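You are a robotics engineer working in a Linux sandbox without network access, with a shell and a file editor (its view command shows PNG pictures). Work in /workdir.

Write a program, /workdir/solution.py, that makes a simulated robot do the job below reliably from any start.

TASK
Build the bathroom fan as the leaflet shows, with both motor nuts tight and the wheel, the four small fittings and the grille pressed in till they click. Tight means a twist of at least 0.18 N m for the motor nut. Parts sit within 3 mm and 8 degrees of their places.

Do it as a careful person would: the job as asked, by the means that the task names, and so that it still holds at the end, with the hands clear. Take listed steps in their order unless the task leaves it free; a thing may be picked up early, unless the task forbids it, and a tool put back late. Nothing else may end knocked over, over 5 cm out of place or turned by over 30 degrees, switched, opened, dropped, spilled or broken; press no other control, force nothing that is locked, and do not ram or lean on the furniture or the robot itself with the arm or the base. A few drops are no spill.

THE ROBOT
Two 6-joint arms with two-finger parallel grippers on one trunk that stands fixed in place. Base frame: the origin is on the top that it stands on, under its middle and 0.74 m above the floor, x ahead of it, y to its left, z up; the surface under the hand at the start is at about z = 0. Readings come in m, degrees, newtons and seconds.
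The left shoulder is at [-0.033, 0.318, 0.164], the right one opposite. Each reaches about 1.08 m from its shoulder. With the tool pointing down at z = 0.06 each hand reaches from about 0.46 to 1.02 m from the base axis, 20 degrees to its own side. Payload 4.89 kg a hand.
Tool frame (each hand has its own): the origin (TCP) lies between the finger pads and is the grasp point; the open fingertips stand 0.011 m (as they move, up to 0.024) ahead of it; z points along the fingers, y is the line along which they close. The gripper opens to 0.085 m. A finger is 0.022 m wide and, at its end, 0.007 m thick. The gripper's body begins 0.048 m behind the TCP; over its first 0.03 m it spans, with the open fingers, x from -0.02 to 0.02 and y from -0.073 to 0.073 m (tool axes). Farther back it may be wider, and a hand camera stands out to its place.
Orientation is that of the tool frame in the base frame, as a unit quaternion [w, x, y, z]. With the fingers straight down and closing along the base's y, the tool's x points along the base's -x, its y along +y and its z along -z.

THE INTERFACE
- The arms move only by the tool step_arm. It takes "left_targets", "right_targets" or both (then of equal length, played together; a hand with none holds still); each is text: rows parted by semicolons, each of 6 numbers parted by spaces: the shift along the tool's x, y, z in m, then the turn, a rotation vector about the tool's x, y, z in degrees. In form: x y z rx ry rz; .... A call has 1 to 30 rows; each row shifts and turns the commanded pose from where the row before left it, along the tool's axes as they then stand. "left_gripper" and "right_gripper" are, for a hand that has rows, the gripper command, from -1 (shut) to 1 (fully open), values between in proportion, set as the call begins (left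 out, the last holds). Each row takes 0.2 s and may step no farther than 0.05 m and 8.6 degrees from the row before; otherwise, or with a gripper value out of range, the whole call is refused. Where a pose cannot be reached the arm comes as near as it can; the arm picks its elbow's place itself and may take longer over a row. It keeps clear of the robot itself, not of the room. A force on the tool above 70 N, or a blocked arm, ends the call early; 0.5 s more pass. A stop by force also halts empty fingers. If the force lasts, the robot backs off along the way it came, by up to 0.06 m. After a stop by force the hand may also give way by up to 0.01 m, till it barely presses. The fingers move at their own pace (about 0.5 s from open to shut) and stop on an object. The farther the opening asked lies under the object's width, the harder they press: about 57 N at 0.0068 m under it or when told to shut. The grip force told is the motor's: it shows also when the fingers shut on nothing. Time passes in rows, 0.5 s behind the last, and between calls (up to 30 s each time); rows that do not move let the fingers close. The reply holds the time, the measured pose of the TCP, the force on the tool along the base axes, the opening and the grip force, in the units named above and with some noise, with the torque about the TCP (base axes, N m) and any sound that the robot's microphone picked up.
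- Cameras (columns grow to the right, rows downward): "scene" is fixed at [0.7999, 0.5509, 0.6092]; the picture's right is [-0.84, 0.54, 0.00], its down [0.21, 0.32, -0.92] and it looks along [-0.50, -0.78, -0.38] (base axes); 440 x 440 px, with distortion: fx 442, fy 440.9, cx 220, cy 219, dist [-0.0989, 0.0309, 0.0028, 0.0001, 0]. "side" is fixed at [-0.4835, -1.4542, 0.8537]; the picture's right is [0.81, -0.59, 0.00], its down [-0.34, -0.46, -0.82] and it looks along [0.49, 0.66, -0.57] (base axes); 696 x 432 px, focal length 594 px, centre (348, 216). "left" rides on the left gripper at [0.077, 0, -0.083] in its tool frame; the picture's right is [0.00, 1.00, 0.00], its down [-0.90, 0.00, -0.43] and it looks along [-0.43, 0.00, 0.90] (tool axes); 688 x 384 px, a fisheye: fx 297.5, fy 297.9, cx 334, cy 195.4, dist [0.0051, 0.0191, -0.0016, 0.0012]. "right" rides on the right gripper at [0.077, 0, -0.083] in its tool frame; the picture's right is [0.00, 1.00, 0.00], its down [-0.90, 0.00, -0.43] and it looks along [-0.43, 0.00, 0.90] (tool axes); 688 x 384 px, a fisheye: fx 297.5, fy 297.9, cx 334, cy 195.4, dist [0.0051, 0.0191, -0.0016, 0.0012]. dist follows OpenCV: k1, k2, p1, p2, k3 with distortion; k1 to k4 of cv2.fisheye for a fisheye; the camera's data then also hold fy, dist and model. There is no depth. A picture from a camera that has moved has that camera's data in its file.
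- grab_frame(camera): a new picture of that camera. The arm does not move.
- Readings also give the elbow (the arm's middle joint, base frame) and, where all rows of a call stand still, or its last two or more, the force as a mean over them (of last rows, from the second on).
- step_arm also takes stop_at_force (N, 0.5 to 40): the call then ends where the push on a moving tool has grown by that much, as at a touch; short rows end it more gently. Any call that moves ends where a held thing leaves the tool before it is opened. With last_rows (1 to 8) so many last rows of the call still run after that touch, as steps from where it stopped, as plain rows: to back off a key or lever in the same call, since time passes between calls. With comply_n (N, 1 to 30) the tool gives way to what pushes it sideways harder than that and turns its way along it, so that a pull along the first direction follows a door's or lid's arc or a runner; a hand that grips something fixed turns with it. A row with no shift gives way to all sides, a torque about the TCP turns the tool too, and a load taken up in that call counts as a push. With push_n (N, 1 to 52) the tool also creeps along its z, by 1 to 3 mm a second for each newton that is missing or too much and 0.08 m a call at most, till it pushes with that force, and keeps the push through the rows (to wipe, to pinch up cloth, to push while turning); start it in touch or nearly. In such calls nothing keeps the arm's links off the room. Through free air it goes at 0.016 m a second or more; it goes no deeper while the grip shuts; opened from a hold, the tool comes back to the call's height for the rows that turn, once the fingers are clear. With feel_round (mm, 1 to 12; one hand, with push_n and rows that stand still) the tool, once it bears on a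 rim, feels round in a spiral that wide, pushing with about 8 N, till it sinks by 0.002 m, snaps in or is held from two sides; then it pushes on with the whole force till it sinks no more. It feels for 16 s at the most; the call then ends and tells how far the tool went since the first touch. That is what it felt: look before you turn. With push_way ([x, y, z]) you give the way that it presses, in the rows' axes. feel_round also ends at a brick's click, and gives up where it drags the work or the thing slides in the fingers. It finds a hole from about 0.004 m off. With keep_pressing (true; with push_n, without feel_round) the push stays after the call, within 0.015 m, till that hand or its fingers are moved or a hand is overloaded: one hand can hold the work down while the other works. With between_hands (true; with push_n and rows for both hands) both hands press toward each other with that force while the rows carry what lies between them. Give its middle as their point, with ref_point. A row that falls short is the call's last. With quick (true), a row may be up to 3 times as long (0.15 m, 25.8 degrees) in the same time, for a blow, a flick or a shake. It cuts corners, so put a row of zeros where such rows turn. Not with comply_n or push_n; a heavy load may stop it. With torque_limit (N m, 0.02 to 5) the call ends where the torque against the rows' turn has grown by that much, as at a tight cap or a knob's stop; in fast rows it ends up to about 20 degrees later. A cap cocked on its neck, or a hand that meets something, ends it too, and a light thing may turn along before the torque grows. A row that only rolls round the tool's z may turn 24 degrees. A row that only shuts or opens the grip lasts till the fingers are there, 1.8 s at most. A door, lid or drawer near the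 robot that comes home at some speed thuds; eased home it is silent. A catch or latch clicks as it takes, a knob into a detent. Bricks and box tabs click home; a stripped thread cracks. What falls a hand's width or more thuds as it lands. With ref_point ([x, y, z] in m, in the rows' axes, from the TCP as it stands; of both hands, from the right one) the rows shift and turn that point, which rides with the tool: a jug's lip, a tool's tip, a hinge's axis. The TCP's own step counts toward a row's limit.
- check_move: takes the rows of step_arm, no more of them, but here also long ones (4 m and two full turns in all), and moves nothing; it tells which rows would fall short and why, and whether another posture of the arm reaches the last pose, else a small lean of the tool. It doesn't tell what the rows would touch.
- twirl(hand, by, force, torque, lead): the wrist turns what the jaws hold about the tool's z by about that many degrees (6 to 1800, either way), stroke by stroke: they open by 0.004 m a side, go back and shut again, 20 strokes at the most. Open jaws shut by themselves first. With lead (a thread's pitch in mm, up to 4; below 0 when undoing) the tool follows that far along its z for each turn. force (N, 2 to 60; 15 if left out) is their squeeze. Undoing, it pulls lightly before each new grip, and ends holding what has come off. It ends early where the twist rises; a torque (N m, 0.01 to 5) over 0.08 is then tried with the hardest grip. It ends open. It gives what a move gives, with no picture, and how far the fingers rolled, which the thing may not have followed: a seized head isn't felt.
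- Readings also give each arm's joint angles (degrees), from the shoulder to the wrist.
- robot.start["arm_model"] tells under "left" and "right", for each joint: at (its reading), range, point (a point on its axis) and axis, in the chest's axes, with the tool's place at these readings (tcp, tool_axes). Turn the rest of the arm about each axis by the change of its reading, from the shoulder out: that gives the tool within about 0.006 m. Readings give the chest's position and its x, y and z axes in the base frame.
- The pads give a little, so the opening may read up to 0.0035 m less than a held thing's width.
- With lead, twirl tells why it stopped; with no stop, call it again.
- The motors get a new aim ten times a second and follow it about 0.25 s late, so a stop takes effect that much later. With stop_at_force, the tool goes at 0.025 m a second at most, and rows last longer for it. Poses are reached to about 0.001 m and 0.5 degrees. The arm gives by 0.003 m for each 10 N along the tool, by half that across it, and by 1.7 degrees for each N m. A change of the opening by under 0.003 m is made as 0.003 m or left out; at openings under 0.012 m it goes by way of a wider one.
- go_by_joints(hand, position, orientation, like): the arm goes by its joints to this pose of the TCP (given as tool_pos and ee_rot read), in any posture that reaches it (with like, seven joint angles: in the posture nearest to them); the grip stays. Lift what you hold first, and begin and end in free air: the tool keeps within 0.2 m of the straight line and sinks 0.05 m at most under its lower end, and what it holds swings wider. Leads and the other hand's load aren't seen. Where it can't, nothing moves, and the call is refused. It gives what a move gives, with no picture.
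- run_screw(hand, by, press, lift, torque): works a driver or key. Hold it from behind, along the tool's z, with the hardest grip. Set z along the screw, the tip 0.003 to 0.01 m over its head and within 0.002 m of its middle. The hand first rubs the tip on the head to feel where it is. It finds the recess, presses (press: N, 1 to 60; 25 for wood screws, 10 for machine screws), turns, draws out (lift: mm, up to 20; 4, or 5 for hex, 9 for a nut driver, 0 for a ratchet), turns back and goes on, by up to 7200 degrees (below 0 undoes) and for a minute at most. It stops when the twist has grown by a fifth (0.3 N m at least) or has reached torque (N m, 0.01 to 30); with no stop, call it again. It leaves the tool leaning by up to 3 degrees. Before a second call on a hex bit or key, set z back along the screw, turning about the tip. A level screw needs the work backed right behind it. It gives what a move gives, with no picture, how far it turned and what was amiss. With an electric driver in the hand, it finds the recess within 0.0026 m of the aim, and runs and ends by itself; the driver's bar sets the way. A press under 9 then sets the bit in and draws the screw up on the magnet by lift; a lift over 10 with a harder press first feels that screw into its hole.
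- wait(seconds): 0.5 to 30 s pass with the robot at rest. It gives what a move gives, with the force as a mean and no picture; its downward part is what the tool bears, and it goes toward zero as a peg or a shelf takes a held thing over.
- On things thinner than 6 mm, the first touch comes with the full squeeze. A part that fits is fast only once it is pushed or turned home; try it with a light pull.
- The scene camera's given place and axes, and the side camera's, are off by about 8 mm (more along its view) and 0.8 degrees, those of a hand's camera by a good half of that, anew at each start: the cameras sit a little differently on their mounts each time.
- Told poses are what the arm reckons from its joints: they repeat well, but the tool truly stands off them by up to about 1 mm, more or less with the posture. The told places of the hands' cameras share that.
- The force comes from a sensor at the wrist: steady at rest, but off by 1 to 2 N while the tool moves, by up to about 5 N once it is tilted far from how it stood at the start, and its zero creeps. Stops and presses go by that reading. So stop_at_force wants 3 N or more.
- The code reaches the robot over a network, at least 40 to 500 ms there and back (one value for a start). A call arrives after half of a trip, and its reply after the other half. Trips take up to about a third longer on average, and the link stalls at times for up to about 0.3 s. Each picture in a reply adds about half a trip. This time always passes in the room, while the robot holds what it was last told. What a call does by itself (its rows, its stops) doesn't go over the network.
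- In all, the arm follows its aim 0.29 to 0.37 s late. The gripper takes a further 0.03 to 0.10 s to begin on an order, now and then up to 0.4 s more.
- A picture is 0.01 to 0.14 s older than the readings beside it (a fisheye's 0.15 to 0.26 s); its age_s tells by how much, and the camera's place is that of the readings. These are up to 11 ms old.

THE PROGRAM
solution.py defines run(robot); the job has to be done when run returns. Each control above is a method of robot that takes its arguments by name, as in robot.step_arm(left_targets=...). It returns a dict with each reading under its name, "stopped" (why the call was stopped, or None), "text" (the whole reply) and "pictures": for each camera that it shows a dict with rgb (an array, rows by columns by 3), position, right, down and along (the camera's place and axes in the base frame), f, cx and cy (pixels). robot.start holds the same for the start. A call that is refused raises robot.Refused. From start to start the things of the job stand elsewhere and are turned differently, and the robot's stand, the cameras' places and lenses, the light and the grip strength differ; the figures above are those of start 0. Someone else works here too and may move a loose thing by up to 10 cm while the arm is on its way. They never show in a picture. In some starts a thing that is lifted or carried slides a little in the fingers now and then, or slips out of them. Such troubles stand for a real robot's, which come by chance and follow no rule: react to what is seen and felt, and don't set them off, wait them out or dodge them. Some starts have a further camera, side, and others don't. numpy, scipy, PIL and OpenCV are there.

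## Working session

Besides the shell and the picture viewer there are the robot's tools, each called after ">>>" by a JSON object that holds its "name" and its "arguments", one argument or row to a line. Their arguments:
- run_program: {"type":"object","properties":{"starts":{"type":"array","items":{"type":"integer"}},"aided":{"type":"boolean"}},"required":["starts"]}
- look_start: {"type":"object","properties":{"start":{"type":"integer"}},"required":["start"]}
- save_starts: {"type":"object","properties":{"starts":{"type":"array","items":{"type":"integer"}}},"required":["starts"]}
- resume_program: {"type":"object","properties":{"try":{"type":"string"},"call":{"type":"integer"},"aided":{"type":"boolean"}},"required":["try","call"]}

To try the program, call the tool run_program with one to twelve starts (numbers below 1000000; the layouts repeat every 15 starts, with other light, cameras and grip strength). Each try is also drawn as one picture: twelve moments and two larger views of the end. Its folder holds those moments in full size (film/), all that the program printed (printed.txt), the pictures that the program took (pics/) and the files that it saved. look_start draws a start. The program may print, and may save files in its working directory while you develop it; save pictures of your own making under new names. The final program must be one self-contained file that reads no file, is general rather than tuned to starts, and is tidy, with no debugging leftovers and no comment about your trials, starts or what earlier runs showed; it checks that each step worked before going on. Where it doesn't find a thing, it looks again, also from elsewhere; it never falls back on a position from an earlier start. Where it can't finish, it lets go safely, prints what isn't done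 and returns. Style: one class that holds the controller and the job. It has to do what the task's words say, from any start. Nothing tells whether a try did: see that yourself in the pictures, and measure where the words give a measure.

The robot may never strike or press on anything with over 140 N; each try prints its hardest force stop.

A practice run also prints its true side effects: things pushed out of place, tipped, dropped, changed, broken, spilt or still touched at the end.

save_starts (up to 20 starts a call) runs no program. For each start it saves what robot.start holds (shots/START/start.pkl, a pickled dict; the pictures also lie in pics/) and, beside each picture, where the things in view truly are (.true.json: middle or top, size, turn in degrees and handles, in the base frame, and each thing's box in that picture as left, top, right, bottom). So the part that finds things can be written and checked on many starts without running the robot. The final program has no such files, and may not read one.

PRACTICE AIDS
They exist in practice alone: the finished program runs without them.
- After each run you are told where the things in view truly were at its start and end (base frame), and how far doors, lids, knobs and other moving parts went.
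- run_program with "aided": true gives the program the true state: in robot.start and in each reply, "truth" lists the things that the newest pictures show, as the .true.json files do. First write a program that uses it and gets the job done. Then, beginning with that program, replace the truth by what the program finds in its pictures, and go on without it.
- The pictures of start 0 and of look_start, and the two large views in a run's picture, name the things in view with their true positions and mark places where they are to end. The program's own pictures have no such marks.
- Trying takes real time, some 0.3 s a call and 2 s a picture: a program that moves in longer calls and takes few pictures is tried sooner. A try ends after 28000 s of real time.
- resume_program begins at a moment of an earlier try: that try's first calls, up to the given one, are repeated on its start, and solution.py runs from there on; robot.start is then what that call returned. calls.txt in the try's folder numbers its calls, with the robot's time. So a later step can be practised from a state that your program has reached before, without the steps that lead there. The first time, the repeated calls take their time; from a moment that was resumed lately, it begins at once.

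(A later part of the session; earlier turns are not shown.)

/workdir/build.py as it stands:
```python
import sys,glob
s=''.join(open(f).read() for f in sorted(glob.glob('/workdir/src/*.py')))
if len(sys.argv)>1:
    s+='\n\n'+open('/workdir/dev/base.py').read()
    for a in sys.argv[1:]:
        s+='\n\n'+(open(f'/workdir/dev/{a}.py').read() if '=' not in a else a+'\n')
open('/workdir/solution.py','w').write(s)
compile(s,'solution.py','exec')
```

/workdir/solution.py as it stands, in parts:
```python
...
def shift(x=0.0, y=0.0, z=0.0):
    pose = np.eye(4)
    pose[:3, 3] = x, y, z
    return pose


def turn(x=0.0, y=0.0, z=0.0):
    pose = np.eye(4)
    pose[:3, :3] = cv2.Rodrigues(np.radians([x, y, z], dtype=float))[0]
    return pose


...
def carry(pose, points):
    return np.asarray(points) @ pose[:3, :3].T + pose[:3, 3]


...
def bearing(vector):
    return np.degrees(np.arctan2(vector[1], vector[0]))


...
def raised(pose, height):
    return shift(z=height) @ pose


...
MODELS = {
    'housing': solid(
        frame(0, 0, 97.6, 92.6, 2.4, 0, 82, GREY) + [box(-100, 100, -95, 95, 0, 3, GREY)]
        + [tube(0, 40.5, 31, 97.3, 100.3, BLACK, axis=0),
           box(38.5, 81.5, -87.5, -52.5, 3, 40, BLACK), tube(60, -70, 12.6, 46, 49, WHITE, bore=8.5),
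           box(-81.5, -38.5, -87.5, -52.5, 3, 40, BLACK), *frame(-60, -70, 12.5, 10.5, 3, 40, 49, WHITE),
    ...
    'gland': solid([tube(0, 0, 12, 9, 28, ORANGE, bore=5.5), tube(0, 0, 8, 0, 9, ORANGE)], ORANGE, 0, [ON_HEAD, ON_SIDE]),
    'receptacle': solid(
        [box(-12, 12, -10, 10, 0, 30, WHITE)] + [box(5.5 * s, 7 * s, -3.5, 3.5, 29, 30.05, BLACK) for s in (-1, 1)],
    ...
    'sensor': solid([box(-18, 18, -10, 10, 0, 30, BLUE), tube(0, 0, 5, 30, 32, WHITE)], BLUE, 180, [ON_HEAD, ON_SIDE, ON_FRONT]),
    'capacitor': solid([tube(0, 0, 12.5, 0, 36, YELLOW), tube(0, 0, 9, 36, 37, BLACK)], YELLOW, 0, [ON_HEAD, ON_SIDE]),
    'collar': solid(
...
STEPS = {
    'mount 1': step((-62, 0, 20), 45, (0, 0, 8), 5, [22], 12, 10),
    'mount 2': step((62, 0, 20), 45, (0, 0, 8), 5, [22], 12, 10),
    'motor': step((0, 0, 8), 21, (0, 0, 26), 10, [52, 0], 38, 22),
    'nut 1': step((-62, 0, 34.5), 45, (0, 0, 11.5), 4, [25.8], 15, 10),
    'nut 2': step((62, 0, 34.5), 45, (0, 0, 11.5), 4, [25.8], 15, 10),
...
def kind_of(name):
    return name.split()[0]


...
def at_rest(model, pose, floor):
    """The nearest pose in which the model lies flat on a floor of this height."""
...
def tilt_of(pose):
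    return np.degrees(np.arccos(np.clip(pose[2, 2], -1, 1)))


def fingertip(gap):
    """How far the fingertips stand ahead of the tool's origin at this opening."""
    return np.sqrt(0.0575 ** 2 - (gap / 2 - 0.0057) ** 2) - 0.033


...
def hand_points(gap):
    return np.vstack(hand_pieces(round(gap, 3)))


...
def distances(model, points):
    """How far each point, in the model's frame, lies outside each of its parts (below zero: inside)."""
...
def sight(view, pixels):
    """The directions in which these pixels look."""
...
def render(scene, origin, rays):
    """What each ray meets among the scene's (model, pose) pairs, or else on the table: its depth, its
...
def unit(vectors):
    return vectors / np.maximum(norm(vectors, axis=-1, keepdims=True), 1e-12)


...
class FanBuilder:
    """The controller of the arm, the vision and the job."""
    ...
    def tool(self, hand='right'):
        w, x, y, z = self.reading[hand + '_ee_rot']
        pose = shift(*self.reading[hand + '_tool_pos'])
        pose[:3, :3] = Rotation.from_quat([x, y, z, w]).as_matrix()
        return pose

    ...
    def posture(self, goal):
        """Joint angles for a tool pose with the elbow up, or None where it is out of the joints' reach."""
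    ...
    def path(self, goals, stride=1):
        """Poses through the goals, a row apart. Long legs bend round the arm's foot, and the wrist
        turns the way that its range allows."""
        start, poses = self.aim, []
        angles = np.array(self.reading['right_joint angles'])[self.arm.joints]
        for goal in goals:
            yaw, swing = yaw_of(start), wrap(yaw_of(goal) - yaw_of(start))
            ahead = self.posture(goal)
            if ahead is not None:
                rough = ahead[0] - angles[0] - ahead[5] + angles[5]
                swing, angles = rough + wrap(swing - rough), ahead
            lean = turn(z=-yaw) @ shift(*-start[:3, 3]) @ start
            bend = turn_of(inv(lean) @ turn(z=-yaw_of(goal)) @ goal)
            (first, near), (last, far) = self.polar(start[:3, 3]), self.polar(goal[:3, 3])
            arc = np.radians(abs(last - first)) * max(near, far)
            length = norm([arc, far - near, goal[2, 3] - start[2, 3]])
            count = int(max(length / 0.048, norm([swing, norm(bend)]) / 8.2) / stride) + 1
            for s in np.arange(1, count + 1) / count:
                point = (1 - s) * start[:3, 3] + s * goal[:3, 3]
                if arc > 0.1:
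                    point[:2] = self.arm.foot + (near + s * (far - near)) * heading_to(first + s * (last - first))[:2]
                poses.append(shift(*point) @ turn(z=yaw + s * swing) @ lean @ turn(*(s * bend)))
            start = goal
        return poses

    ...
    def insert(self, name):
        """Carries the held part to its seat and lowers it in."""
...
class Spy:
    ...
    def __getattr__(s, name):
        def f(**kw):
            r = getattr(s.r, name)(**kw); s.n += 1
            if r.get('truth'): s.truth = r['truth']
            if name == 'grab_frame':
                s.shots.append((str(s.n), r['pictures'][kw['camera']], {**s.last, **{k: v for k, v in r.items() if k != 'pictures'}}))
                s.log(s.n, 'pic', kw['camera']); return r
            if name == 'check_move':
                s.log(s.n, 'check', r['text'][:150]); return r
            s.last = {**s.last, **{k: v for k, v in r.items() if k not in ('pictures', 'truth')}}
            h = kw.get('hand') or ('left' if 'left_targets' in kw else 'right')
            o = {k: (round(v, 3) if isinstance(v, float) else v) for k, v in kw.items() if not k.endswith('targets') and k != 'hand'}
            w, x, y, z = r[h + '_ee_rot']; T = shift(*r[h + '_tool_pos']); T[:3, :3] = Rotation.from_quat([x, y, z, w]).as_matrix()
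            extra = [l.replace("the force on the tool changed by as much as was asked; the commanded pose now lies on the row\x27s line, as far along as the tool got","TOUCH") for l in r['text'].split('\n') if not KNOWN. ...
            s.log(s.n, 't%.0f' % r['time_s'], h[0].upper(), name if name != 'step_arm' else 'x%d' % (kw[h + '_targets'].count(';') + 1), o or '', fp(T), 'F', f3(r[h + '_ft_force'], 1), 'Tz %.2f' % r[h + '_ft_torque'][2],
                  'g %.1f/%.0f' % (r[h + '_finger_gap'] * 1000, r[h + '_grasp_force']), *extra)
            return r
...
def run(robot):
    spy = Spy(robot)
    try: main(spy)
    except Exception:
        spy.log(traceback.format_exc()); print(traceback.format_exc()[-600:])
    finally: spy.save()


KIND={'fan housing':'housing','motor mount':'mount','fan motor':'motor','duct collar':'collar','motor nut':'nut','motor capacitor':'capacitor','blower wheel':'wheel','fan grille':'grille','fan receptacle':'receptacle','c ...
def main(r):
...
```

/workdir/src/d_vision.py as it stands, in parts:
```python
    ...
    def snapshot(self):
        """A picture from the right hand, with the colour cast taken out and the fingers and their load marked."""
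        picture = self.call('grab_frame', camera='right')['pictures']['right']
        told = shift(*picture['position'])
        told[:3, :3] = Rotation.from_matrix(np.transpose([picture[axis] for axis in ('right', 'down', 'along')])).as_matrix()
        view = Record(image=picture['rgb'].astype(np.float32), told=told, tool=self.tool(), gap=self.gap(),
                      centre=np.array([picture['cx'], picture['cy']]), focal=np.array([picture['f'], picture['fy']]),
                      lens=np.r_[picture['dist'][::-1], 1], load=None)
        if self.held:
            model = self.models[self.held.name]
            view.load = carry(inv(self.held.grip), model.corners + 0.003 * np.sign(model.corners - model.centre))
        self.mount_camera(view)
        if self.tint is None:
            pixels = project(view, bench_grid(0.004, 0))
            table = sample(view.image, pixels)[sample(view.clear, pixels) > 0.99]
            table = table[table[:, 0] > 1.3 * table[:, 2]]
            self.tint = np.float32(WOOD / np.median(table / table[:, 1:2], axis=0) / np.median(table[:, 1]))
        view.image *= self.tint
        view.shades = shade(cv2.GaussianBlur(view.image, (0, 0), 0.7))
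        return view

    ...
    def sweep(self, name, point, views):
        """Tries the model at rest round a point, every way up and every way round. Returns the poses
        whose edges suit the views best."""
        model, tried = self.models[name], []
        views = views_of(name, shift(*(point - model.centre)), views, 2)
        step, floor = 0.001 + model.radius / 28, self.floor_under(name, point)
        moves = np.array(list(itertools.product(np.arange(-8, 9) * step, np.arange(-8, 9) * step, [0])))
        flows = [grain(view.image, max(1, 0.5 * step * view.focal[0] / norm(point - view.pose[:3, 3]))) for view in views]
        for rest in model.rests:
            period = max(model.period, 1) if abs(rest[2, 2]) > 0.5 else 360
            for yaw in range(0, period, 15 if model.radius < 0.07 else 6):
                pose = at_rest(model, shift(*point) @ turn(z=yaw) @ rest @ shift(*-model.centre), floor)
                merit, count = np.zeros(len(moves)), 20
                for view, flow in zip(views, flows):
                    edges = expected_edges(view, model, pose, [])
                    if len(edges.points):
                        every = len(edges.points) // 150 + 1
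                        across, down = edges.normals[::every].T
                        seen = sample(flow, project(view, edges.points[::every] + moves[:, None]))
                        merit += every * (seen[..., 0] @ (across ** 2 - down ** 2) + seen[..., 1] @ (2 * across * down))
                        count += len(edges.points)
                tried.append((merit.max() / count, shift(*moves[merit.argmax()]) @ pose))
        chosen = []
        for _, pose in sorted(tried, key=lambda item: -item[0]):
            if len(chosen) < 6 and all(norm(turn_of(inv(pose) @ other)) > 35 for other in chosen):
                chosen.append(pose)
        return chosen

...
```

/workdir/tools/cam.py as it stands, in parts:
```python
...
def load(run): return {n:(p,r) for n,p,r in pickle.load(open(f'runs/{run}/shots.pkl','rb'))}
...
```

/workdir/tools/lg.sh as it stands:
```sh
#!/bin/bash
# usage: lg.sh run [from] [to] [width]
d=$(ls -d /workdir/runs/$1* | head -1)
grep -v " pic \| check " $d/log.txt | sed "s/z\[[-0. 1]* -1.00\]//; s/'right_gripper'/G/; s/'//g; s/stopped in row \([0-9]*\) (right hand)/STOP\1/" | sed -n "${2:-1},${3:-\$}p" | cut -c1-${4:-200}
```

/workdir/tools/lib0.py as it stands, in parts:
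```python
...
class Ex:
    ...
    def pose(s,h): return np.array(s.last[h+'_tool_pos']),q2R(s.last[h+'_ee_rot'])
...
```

```bash
cd /workdir && sed -i 's/views = views_of(/views = self.views_of(/' src/d_vision.py && grep -n "views_of" src/d_vision.py && cat > tools/mock.py <<'EOF'
"""crude offline robot: python3 tools/mock.py LAYOUT [seed for troubles]; runs solution.py (dev build) in /tmp/mockN"""
import sys,os,json,glob,pickle,numpy as np
exec(compile(open('/workdir/solution.py').read(),'/workdir/solution.py','exec'),globals())
K={'fan housing':'housing','motor mount':'mount','fan motor':'motor','duct collar':'collar','motor nut':'nut','motor capacitor':'capacitor','blower wheel':'wheel','fan grille':'grille','fan receptacle':'receptacle','cable gland':'gland','humidity sensor':'sensor','fan parts board':'board','fan grille board':'board'}
class Mock:
    class Refused(Exception): pass
    def __init__(s,n,seed):
        s.start=pickle.load(open(f'/workdir/shots/{n}/start.pkl','rb'));s.b=FanBuilder(s);s.T=s.b.tool();s.g=.085;s.f=0;s.held=None;s.t=0;s.things=[];s.rng=np.random.default_rng(seed);s.trouble=seed>0
        s.pic=s.start['pictures']['right'];C=shift(*s.pic['position']);C[:3,:3]=np.transpose([s.pic[a] for a in('right','down','along')]);s.cam=inv(s.T)@C
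        for f in glob.glob(f'/workdir/shots/{n}/pics/*.true.json'):
            d=json.load(open(f));d=d['things'] if isinstance(d,dict) else d
            for t in d:
                if t['name'] in K and not any(o.name==t['name'] and norm(np.subtract(o.c,t['centre']))<.008 for o in s.things):
                    m=MODELS[K[t['name']]];yaw=0 if (t.get('tilt',0)>45 and not m.period) else t['yaw']
                    s.things.append(Record(name=t['name'],c=t['centre'],kind=K[t['name']],m=m,seat=None,P=shift(*t['centre'])@turn(z=yaw)@turn(x=t.get('tilt',0))@shift(*-m.centre)))
        if sum(t.kind=='board' for t in s.things)<2: s.things.append(Record(name='fan grille board',kind='board',m=MODELS['board'],seat=None,P=shift(.35,-.3)@turn(z=-90)))
        s.H=[t for t in s.things if t.kind=='housing'][0]
    def reply(s,stopped=None,heard=None):
        q=Rotation.from_matrix(s.T[:3,:3]).as_quat();a=s.b.posture(s.T);s.a=np.insert(a,2,0) if a is not None else s.a;s.t+=1
        d=dict(time_s=s.t,right_tool_pos=s.T[:3,3].tolist(),right_ee_rot=[q[3],*q[:3]],right_finger_gap=s.g,right_grasp_force=s.f,right_ft_force=[0,0,0],right_ft_torque=[0,0,0],stopped=stopped,text=stopped or '',heard=heard)
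        d['right_joint angles']=s.a.tolist();return {**{k:v for k,v in s.start.items() if k.startswith('left')},**d}
    def check_move(s,**k): return {'text':''}
    def seat_of(s,t,P,within):
        for n,j in STEPS.items():
            if kind_of(n)==t.kind and norm((s.H.P@j.seat)[:2,3]-P[:2,3])<within and P[2,2]>.98: return j
    def floor(s,t,P):
        c=carry(P,t.m.centre);r=render([(o.m,o.P) for o in s.things if o is not t],c,np.array([[0,0,-1.]]));return max(0,c[2]-r.depth[0])
    def blocked(s,T,way):
        if s.held:
            t=s.held;P=T@t.rel
            if t.kind=='collar' and way[2]>-.5: return (inv(s.H.P)@P)[0,3]<.1215
            j=s.seat_of(t,P,.0015)
            if j: return P[2,3]<j.seat[2,3]+.001*j.clicks+.0065*(t.kind=='nut')
            j=s.seat_of(t,P,.01)
            return P[2,3]<j.seat[2,3]+j.travel if j else carry(P,t.m.corners)[:,2].min()<s.floor(t,P)
        p=carry(T,hand_points(s.g));p=p[p[:,2]<p[:,2].min()+.004]
        return p[:,2].min()<0 or any(distances(t.m,carry(inv(t.P),p)).min()<0 for t in s.things if norm(t.P[:3,3]-T[:3,3])<.25)
    def drop(s):
        t,s.held,s.f=s.held,None,0;j=s.seat_of(t,t.P,.0015)
        if j: t.P[2,3]=j.seat[2,3]+.001*j.clicks;t.seat=j
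        else: t.P=at_rest(t.m,t.P,s.floor(t,t.P))
    def twirl(s,**k):
        if s.held: z=s.held.P[2,3];t=s.held;s.drop();s.T=raised(s.T,t.P[2,3]-z)
        s.g=.034;return s.reply('the twist at the wrist rose to the torque asked for')
    def wait(s,**k): return s.reply()
    def step_arm(s,right_targets=None,right_gripper=None,stop_at_force=None,push_n=None,feel_round=None,**k):
        if right_targets is None: return s.reply()
        R=[list(map(float,r.split())) for r in right_targets.split(';')];assert len(R)<=30
        if right_gripper is not None:
            g=(right_gripper+1)/2*.085
            if s.held and g>s.g: s.drop()
            if not s.held and g<s.g:
                tip=carry(s.T,[0,0,fingertip(s.g)-.003])
                for t in s.things:
                    line=tip+np.outer(np.arange(-s.g/2,s.g/2,.0002),s.T[:3,1]);line=np.vstack([line+d*s.T[:3,0] for d in (-.006,0,.006)]);ins=np.flatnonzero((distances(t.m,carry(inv(t.P),line)).min(0)<0).reshape(3,-1).any(0))
                    if t.kind not in('housing','board') and len(ins) and np.ptp(ins)*.0002>g:
                        g=np.ptp(ins)*.0002;s.held=t;s.f=50;t.P=shift(*(s.T[:3,1]*(s.g/2-(ins[0]+ins[-1])*.0001)))@t.P;t.rel=inv(s.T)@t.P;s.cmd=(right_gripper+1)/2*.085
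            if not(s.held and g<s.g and s.held is not None and 'ins' not in dir()): s.g=g
        if push_n:
            if s.held and feel_round:
                j=s.seat_of(s.held,s.held.P,.004)
                if j: s.T=shift(*((s.H.P@j.seat)[:3,3]-s.held.P[:3,3]+[0,0,.001*j.clicks+.0065*(s.held.kind=='nut')]))@s.T;s.held.P=s.T@s.held.rel
            elif not s.held and push_n>30:
                for t in s.things:
                    if t.seat and t.seat.clicks and norm(t.P[:2,3]-s.T[:2,3])<.01 and t.P[2,3]>t.seat.seat[2,3]+1e-4: t.P[2,3]-=.001;s.T=raised(s.T,-.001);return s.reply(None,'snap')
            return s.reply()
        for r in R:
            assert norm(r[:3])<=.05 and norm(r[3:])<=8.6,r
            n=int(norm(r[:3])/.0005)+1 if stop_at_force else 1;T0=s.T
            for i in range(1,n+1):
                T=T0@shift(*np.multiply(r[:3],i/n))@turn(*np.multiply(r[3:],i/n))
                if stop_at_force and s.blocked(T,unit(T[:3,3]-T0[:3,3])): return s.reply('the force on the tool changed by as much as was asked')
                s.T=T
                if s.held: s.held.P=T@s.held.rel
            if s.trouble and s.held and s.rng.random()<.008:
                t=s.held;print('MOCK slip',t.kind,t.P[:3,3].round(3));t.P=shift(*s.rng.normal(0,.01,2))@t.P@shift(*t.m.centre)@t.m.rests[s.rng.integers(len(t.m.rests))]@shift(*-t.m.centre);s.drop();s.g=s.cmd;return s.reply('a held thing left the tool')
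        return s.reply()
    def grab_frame(s,camera):
        C=s.T@s.cam;p=dict(s.pic,position=C[:3,3].tolist(),right=C[:3,0].tolist(),down=C[:3,1].tolist(),along=C[:3,2].tolist())
        v=Record(pose=C@shift(.002,-.003,.002)@turn(.3,-.4,.2),centre=np.array([p['cx'],p['cy']]),focal=np.array([p['f'],p['fy']]),lens=np.r_[p['dist'][::-1],1])
        r=render([(t.m,t.P) for t in s.things],v.pose[:3,3],sight(v,np.mgrid[0:384,0:688][::-1].reshape(2,-1).T))
        p['rgb']=np.clip(cv2.GaussianBlur((r.colour*r.light[:,None]).reshape(384,688,3),(0,0),.8)+s.rng.normal(0,2,(384,688,3)),0,255).astype(np.uint8)
        return {'pictures':{'right':p},'text':'','stopped':None,'truth':[dict(name=t.name,centre=carry(t.P,t.m.centre).round(4).tolist(),yaw=round(bearing(t.P[:3,0])),tilt=round(tilt_of(t.P))) for t in s.things]}
n=int(sys.argv[1]);os.makedirs(f'/workdir/runs/mock{n}',exist_ok=True);os.chdir(f'/workdir/runs/mock{n}')
run(Mock(n,int(sys.argv[2]) if len(sys.argv)>2 else 0))
EOF
python3 build.py j; export OMP_NUM_THREADS=1 OPENBLAS_NUM_THREADS=1; time (python3 tools/mock.py 4 > /tmp/a.txt 2>&1 & python3 tools/mock.py 7 > /tmp/b.txt 2>&1; wait); cat /tmp/a.txt /tmp/b.txt
```

```text
92:    def views_of(self, name, pose, views, count=3):
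132:        views = self.views_of(name, shift(*(point - model.centre)), views, 2)
169:        model, views = self.models[name], views_of(name, pose, views)
226:                nearest = views_of('housing', guess, views, 1)
^^^
  File "/workdir/solution.py", line 1277, in main
    B(r).build()
    ~~~~~~~~~~^^
  File "/workdir/solution.py", line 1214, in build
    self.survey()
    ~~~~~~~~~~~^^
  File "/workdir/solution.py", line 1270, in survey
    FanBuilder.survey(b)
    ~~~~~~~~~~~~~~~~~^^^
  File "/workdir/solution.py", line 866, in survey
    views += self.calibrate(views)
             ~~~~~~~~~~~~~~^^^^^^^
  File "/workdir/solution.py", line 848, in calibrate
    nearest = views_of('housing', guess, views, 1)
              ^^^^^^^^
NameError: name 'views_of' is not defined. Did you mean: 'self.views_of'?

^^^
  File "/workdir/solution.py", line 1277, in main
    B(r).build()
    ~~~~~~~~~~^^
  File "/workdir/solution.py", line 1214, in build
    self.survey()
    ~~~~~~~~~~~^^
  File "/workdir/solution.py", line 1270, in survey
    FanBuilder.survey(b)
    ~~~~~~~~~~~~~~~~~^^^
  File "/workdir/solution.py", line 866, in survey
    views += self.calibrate(views)
             ~~~~~~~~~~~~~~^^^^^^^
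  File "/workdir/solution.py", line 848, in calibrate
    nearest = views_of('housing', guess, views, 1)
              ^^^^^^^^
NameError: name 'views_of' is not defined. Did you mean: 'self.views_of'?

real	0m5.729s
user	0m10.303s
sys	0m0.389s
```

```bash
cd /workdir && ls -la . src dev tools runs | head -100 && wc -l src/*.py dev/*.py tools/*
```

```text
.:
total 116
drwxr-xr-x 10 agent agent  4096 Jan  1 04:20 .
drwxr-xr-x 22 root  root   4096 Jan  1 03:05 ..
-rw-r--r--  1 agent agent   345 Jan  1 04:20 build.py
drwxr-xr-x  2 agent agent  4096 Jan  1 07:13 dev
drwxr-xr-x  2 agent agent  4096 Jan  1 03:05 pics
drwxr-xr-x 30 agent agent  4096 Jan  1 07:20 runs
drwxr-xr-x 17 agent agent  4096 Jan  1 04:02 shots
-rw-r--r--  1 agent agent 67460 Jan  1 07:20 solution.py
drwxr-xr-x  2 agent agent  4096 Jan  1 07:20 src
drwxr-xr-x  3 agent agent  4096 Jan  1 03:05 start0
drwxr-xr-x  2 agent agent  4096 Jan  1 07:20 tools
drwxr-xr-x  2 agent agent  4096 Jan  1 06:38 view

dev:
total 56
drwxr-xr-x  2 agent agent 4096 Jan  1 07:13 .
drwxr-xr-x 10 agent agent 4096 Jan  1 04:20 ..
-rw-r--r--  1 agent agent 2420 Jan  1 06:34 base.py
-rw-r--r--  1 agent agent  795 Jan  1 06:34 d1.py
-rw-r--r--  1 agent agent 1253 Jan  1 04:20 e1.py
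-rw-r--r--  1 agent agent 1672 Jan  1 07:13 j.py
-rw-r--r--  1 agent agent 1679 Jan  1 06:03 m1.py
-rw-r--r--  1 agent agent 1756 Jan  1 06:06 m2.py
-rw-r--r--  1 agent agent 1279 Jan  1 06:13 m3.py
-rw-r--r--  1 agent agent 1295 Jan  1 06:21 m4.py
-rw-r--r--  1 agent agent 1741 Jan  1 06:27 m5.py
-rw-r--r--  1 agent agent 1887 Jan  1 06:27 mlib.py
-rw-r--r--  1 agent agent 1166 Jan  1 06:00 r1.py
-rw-r--r--  1 agent agent  810 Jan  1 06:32 r2.py

runs:
total 120
drwxr-xr-x 30 agent agent 4096 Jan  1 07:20 .
drwxr-xr-x 10 agent agent 4096 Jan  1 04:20 ..
drwxr-xr-x  4 agent agent 4096 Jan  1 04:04 002_start0
drwxr-xr-x  4 agent agent 4096 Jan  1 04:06 003_start0
drwxr-xr-x  4 agent agent 4096 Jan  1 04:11 004_start0
drwxr-xr-x  4 agent agent 4096 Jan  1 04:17 005_start0
drwxr-xr-x  4 agent agent 4096 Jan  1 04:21 006_start0
drwxr-xr-x  4 agent agent 4096 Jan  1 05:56 007_start0
drwxr-xr-x  4 agent agent 4096 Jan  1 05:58 008_start0
drwxr-xr-x  4 agent agent 4096 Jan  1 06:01 009_start0
drwxr-xr-x  4 agent agent 4096 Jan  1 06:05 010_start0
drwxr-xr-x  4 agent agent 4096 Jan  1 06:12 011_start0
drwxr-xr-x  4 agent agent 4096 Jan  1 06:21 012_start0
drwxr-xr-x  4 agent agent 4096 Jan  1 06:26 013_start0
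drwxr-xr-x  4 agent agent 4096 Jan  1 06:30 014_start0
drwxr-xr-x  4 agent agent 4096 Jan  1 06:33 015_start0
drwxr-xr-x  4 agent agent 4096 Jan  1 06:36 016_start1
drwxr-xr-x  4 agent agent 4096 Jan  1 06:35 016_start2
drwxr-xr-x  4 agent agent 4096 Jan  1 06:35 016_start3
drwxr-xr-x  4 agent agent 4096 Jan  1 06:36 016_start4
drwxr-xr-x  4 agent agent 4096 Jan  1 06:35 016_start5
drwxr-xr-x  4 agent agent 4096 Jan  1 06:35 016_start6
drwxr-xr-x  4 agent agent 4096 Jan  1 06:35 016_start7
drwxr-xr-x  4 agent agent 4096 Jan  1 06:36 016_start8
drwxr-xr-x  4 agent agent 4096 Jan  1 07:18 017_start0
drwxr-xr-x  4 agent agent 4096 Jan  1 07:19 017_start2
drwxr-xr-x  4 agent agent 4096 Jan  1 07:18 017_start7
drwxr-xr-x  4 agent agent 4096 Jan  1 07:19 017_start9
drwxr-xr-x  2 agent agent 4096 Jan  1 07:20 mock4
drwxr-xr-x  2 agent agent 4096 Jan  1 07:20 mock7

src:
total 84
drwxr-xr-x  2 agent agent  4096 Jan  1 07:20 .
drwxr-xr-x 10 agent agent  4096 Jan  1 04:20 ..
-rw-r--r--  1 agent agent  2396 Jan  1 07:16 a_head.py
-rw-r--r--  1 agent agent 19599 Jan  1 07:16 b_models.py
-rw-r--r--  1 agent agent  8941 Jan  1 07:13 c_motion.py
-rw-r--r--  1 agent agent 16729 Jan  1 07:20 d_vision.py
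-rw-r--r--  1 agent agent  7464 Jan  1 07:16 e_plan.py
-rw-r--r--  1 agent agent  8235 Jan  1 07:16 f_job.py

tools:
total 104
drwxr-xr-x  2 agent agent 4096 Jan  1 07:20 .
drwxr-xr-x 10 agent agent 4096 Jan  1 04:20 ..
-rw-r--r--  1 agent agent 2137 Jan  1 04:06 cam.py
-rw-r--r--  1 agent agent 7925 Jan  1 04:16 core0.py
-rwxr-xr-x  1 agent agent  287 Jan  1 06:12 lg.sh
-rw-r--r--  1 agent agent 2734 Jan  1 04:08 lib0.py
-rw-r--r--  1 agent agent 1597 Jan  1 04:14 m_cal.py
-rw-r--r--  1 agent agent 1587 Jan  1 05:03 m_grip.py
-rw-r--r--  1 agent agent 1931 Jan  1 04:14 m_house.py
-rw-r--r--  1 agent agent 2181 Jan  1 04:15 m_parts.py
-rw-r--r--  1 agent agent 2009 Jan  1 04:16 m_parts2.py
-rw-r--r--  1 agent agent  935 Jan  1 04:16 m_rail.py
-rw-r--r--  1 agent agent 7120 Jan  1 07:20 mock.py
-rw-r--r--  1 agent agent 2285 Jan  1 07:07 off.py
-rw-r--r--  1 agent agent  555 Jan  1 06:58 t_board.py
-rw-r--r--  1 agent agent  784 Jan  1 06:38 t_cal.py
-rw-r--r--  1 agent agent 1798 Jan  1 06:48 t_col.py
-rw-r--r--  1 agent agent 1156 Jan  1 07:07 t_find.py
-rw-r--r--  1 agent agent 1131 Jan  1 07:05 t_misc.py
-rw-r--r--  1 agent agent 1121 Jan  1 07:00 t_ortho.py
-rw-r--r--  1 agent agent 2361 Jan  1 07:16 t_plan.py
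    83 src/a_head.py
   359 src/b_models.py
   180 src/c_motion.py
   290 src/d_vision.py
   122 src/e_plan.py
   184 src/f_job.py
    33 dev/base.py
    14 dev/d1.py
    24 dev/e1.py
    22 dev/j.py
    24 dev/m1.py
    24 dev/m2.py
    19 dev/m3.py
    22 dev/m4.py
    25 dev/m5.py
    31 dev/mlib.py
    23 dev/r1.py
    16 dev/r2.py
    43 tools/cam.py
   137 tools/core0.py
     4 tools/lg.sh
    55 tools/lib0.py
    29 tools/m_cal.py
    23 tools/m_grip.py
    33 tools/m_house.py
    32 tools/m_parts.py
    25 tools/m_parts2.py
    16 tools/m_rail.py
    85 tools/mock.py
    36 tools/off.py
    10 tools/t_board.py
     9 tools/t_cal.py
    26 tools/t_col.py
    14 tools/t_find.py
    13 tools/t_misc.py
    15 tools/t_ortho.py
    36 tools/t_plan.py
     5 tools/t_sheet.py
    24 tools/t_zoom.py
    13 tools/truth_table.py
  2178 total
```

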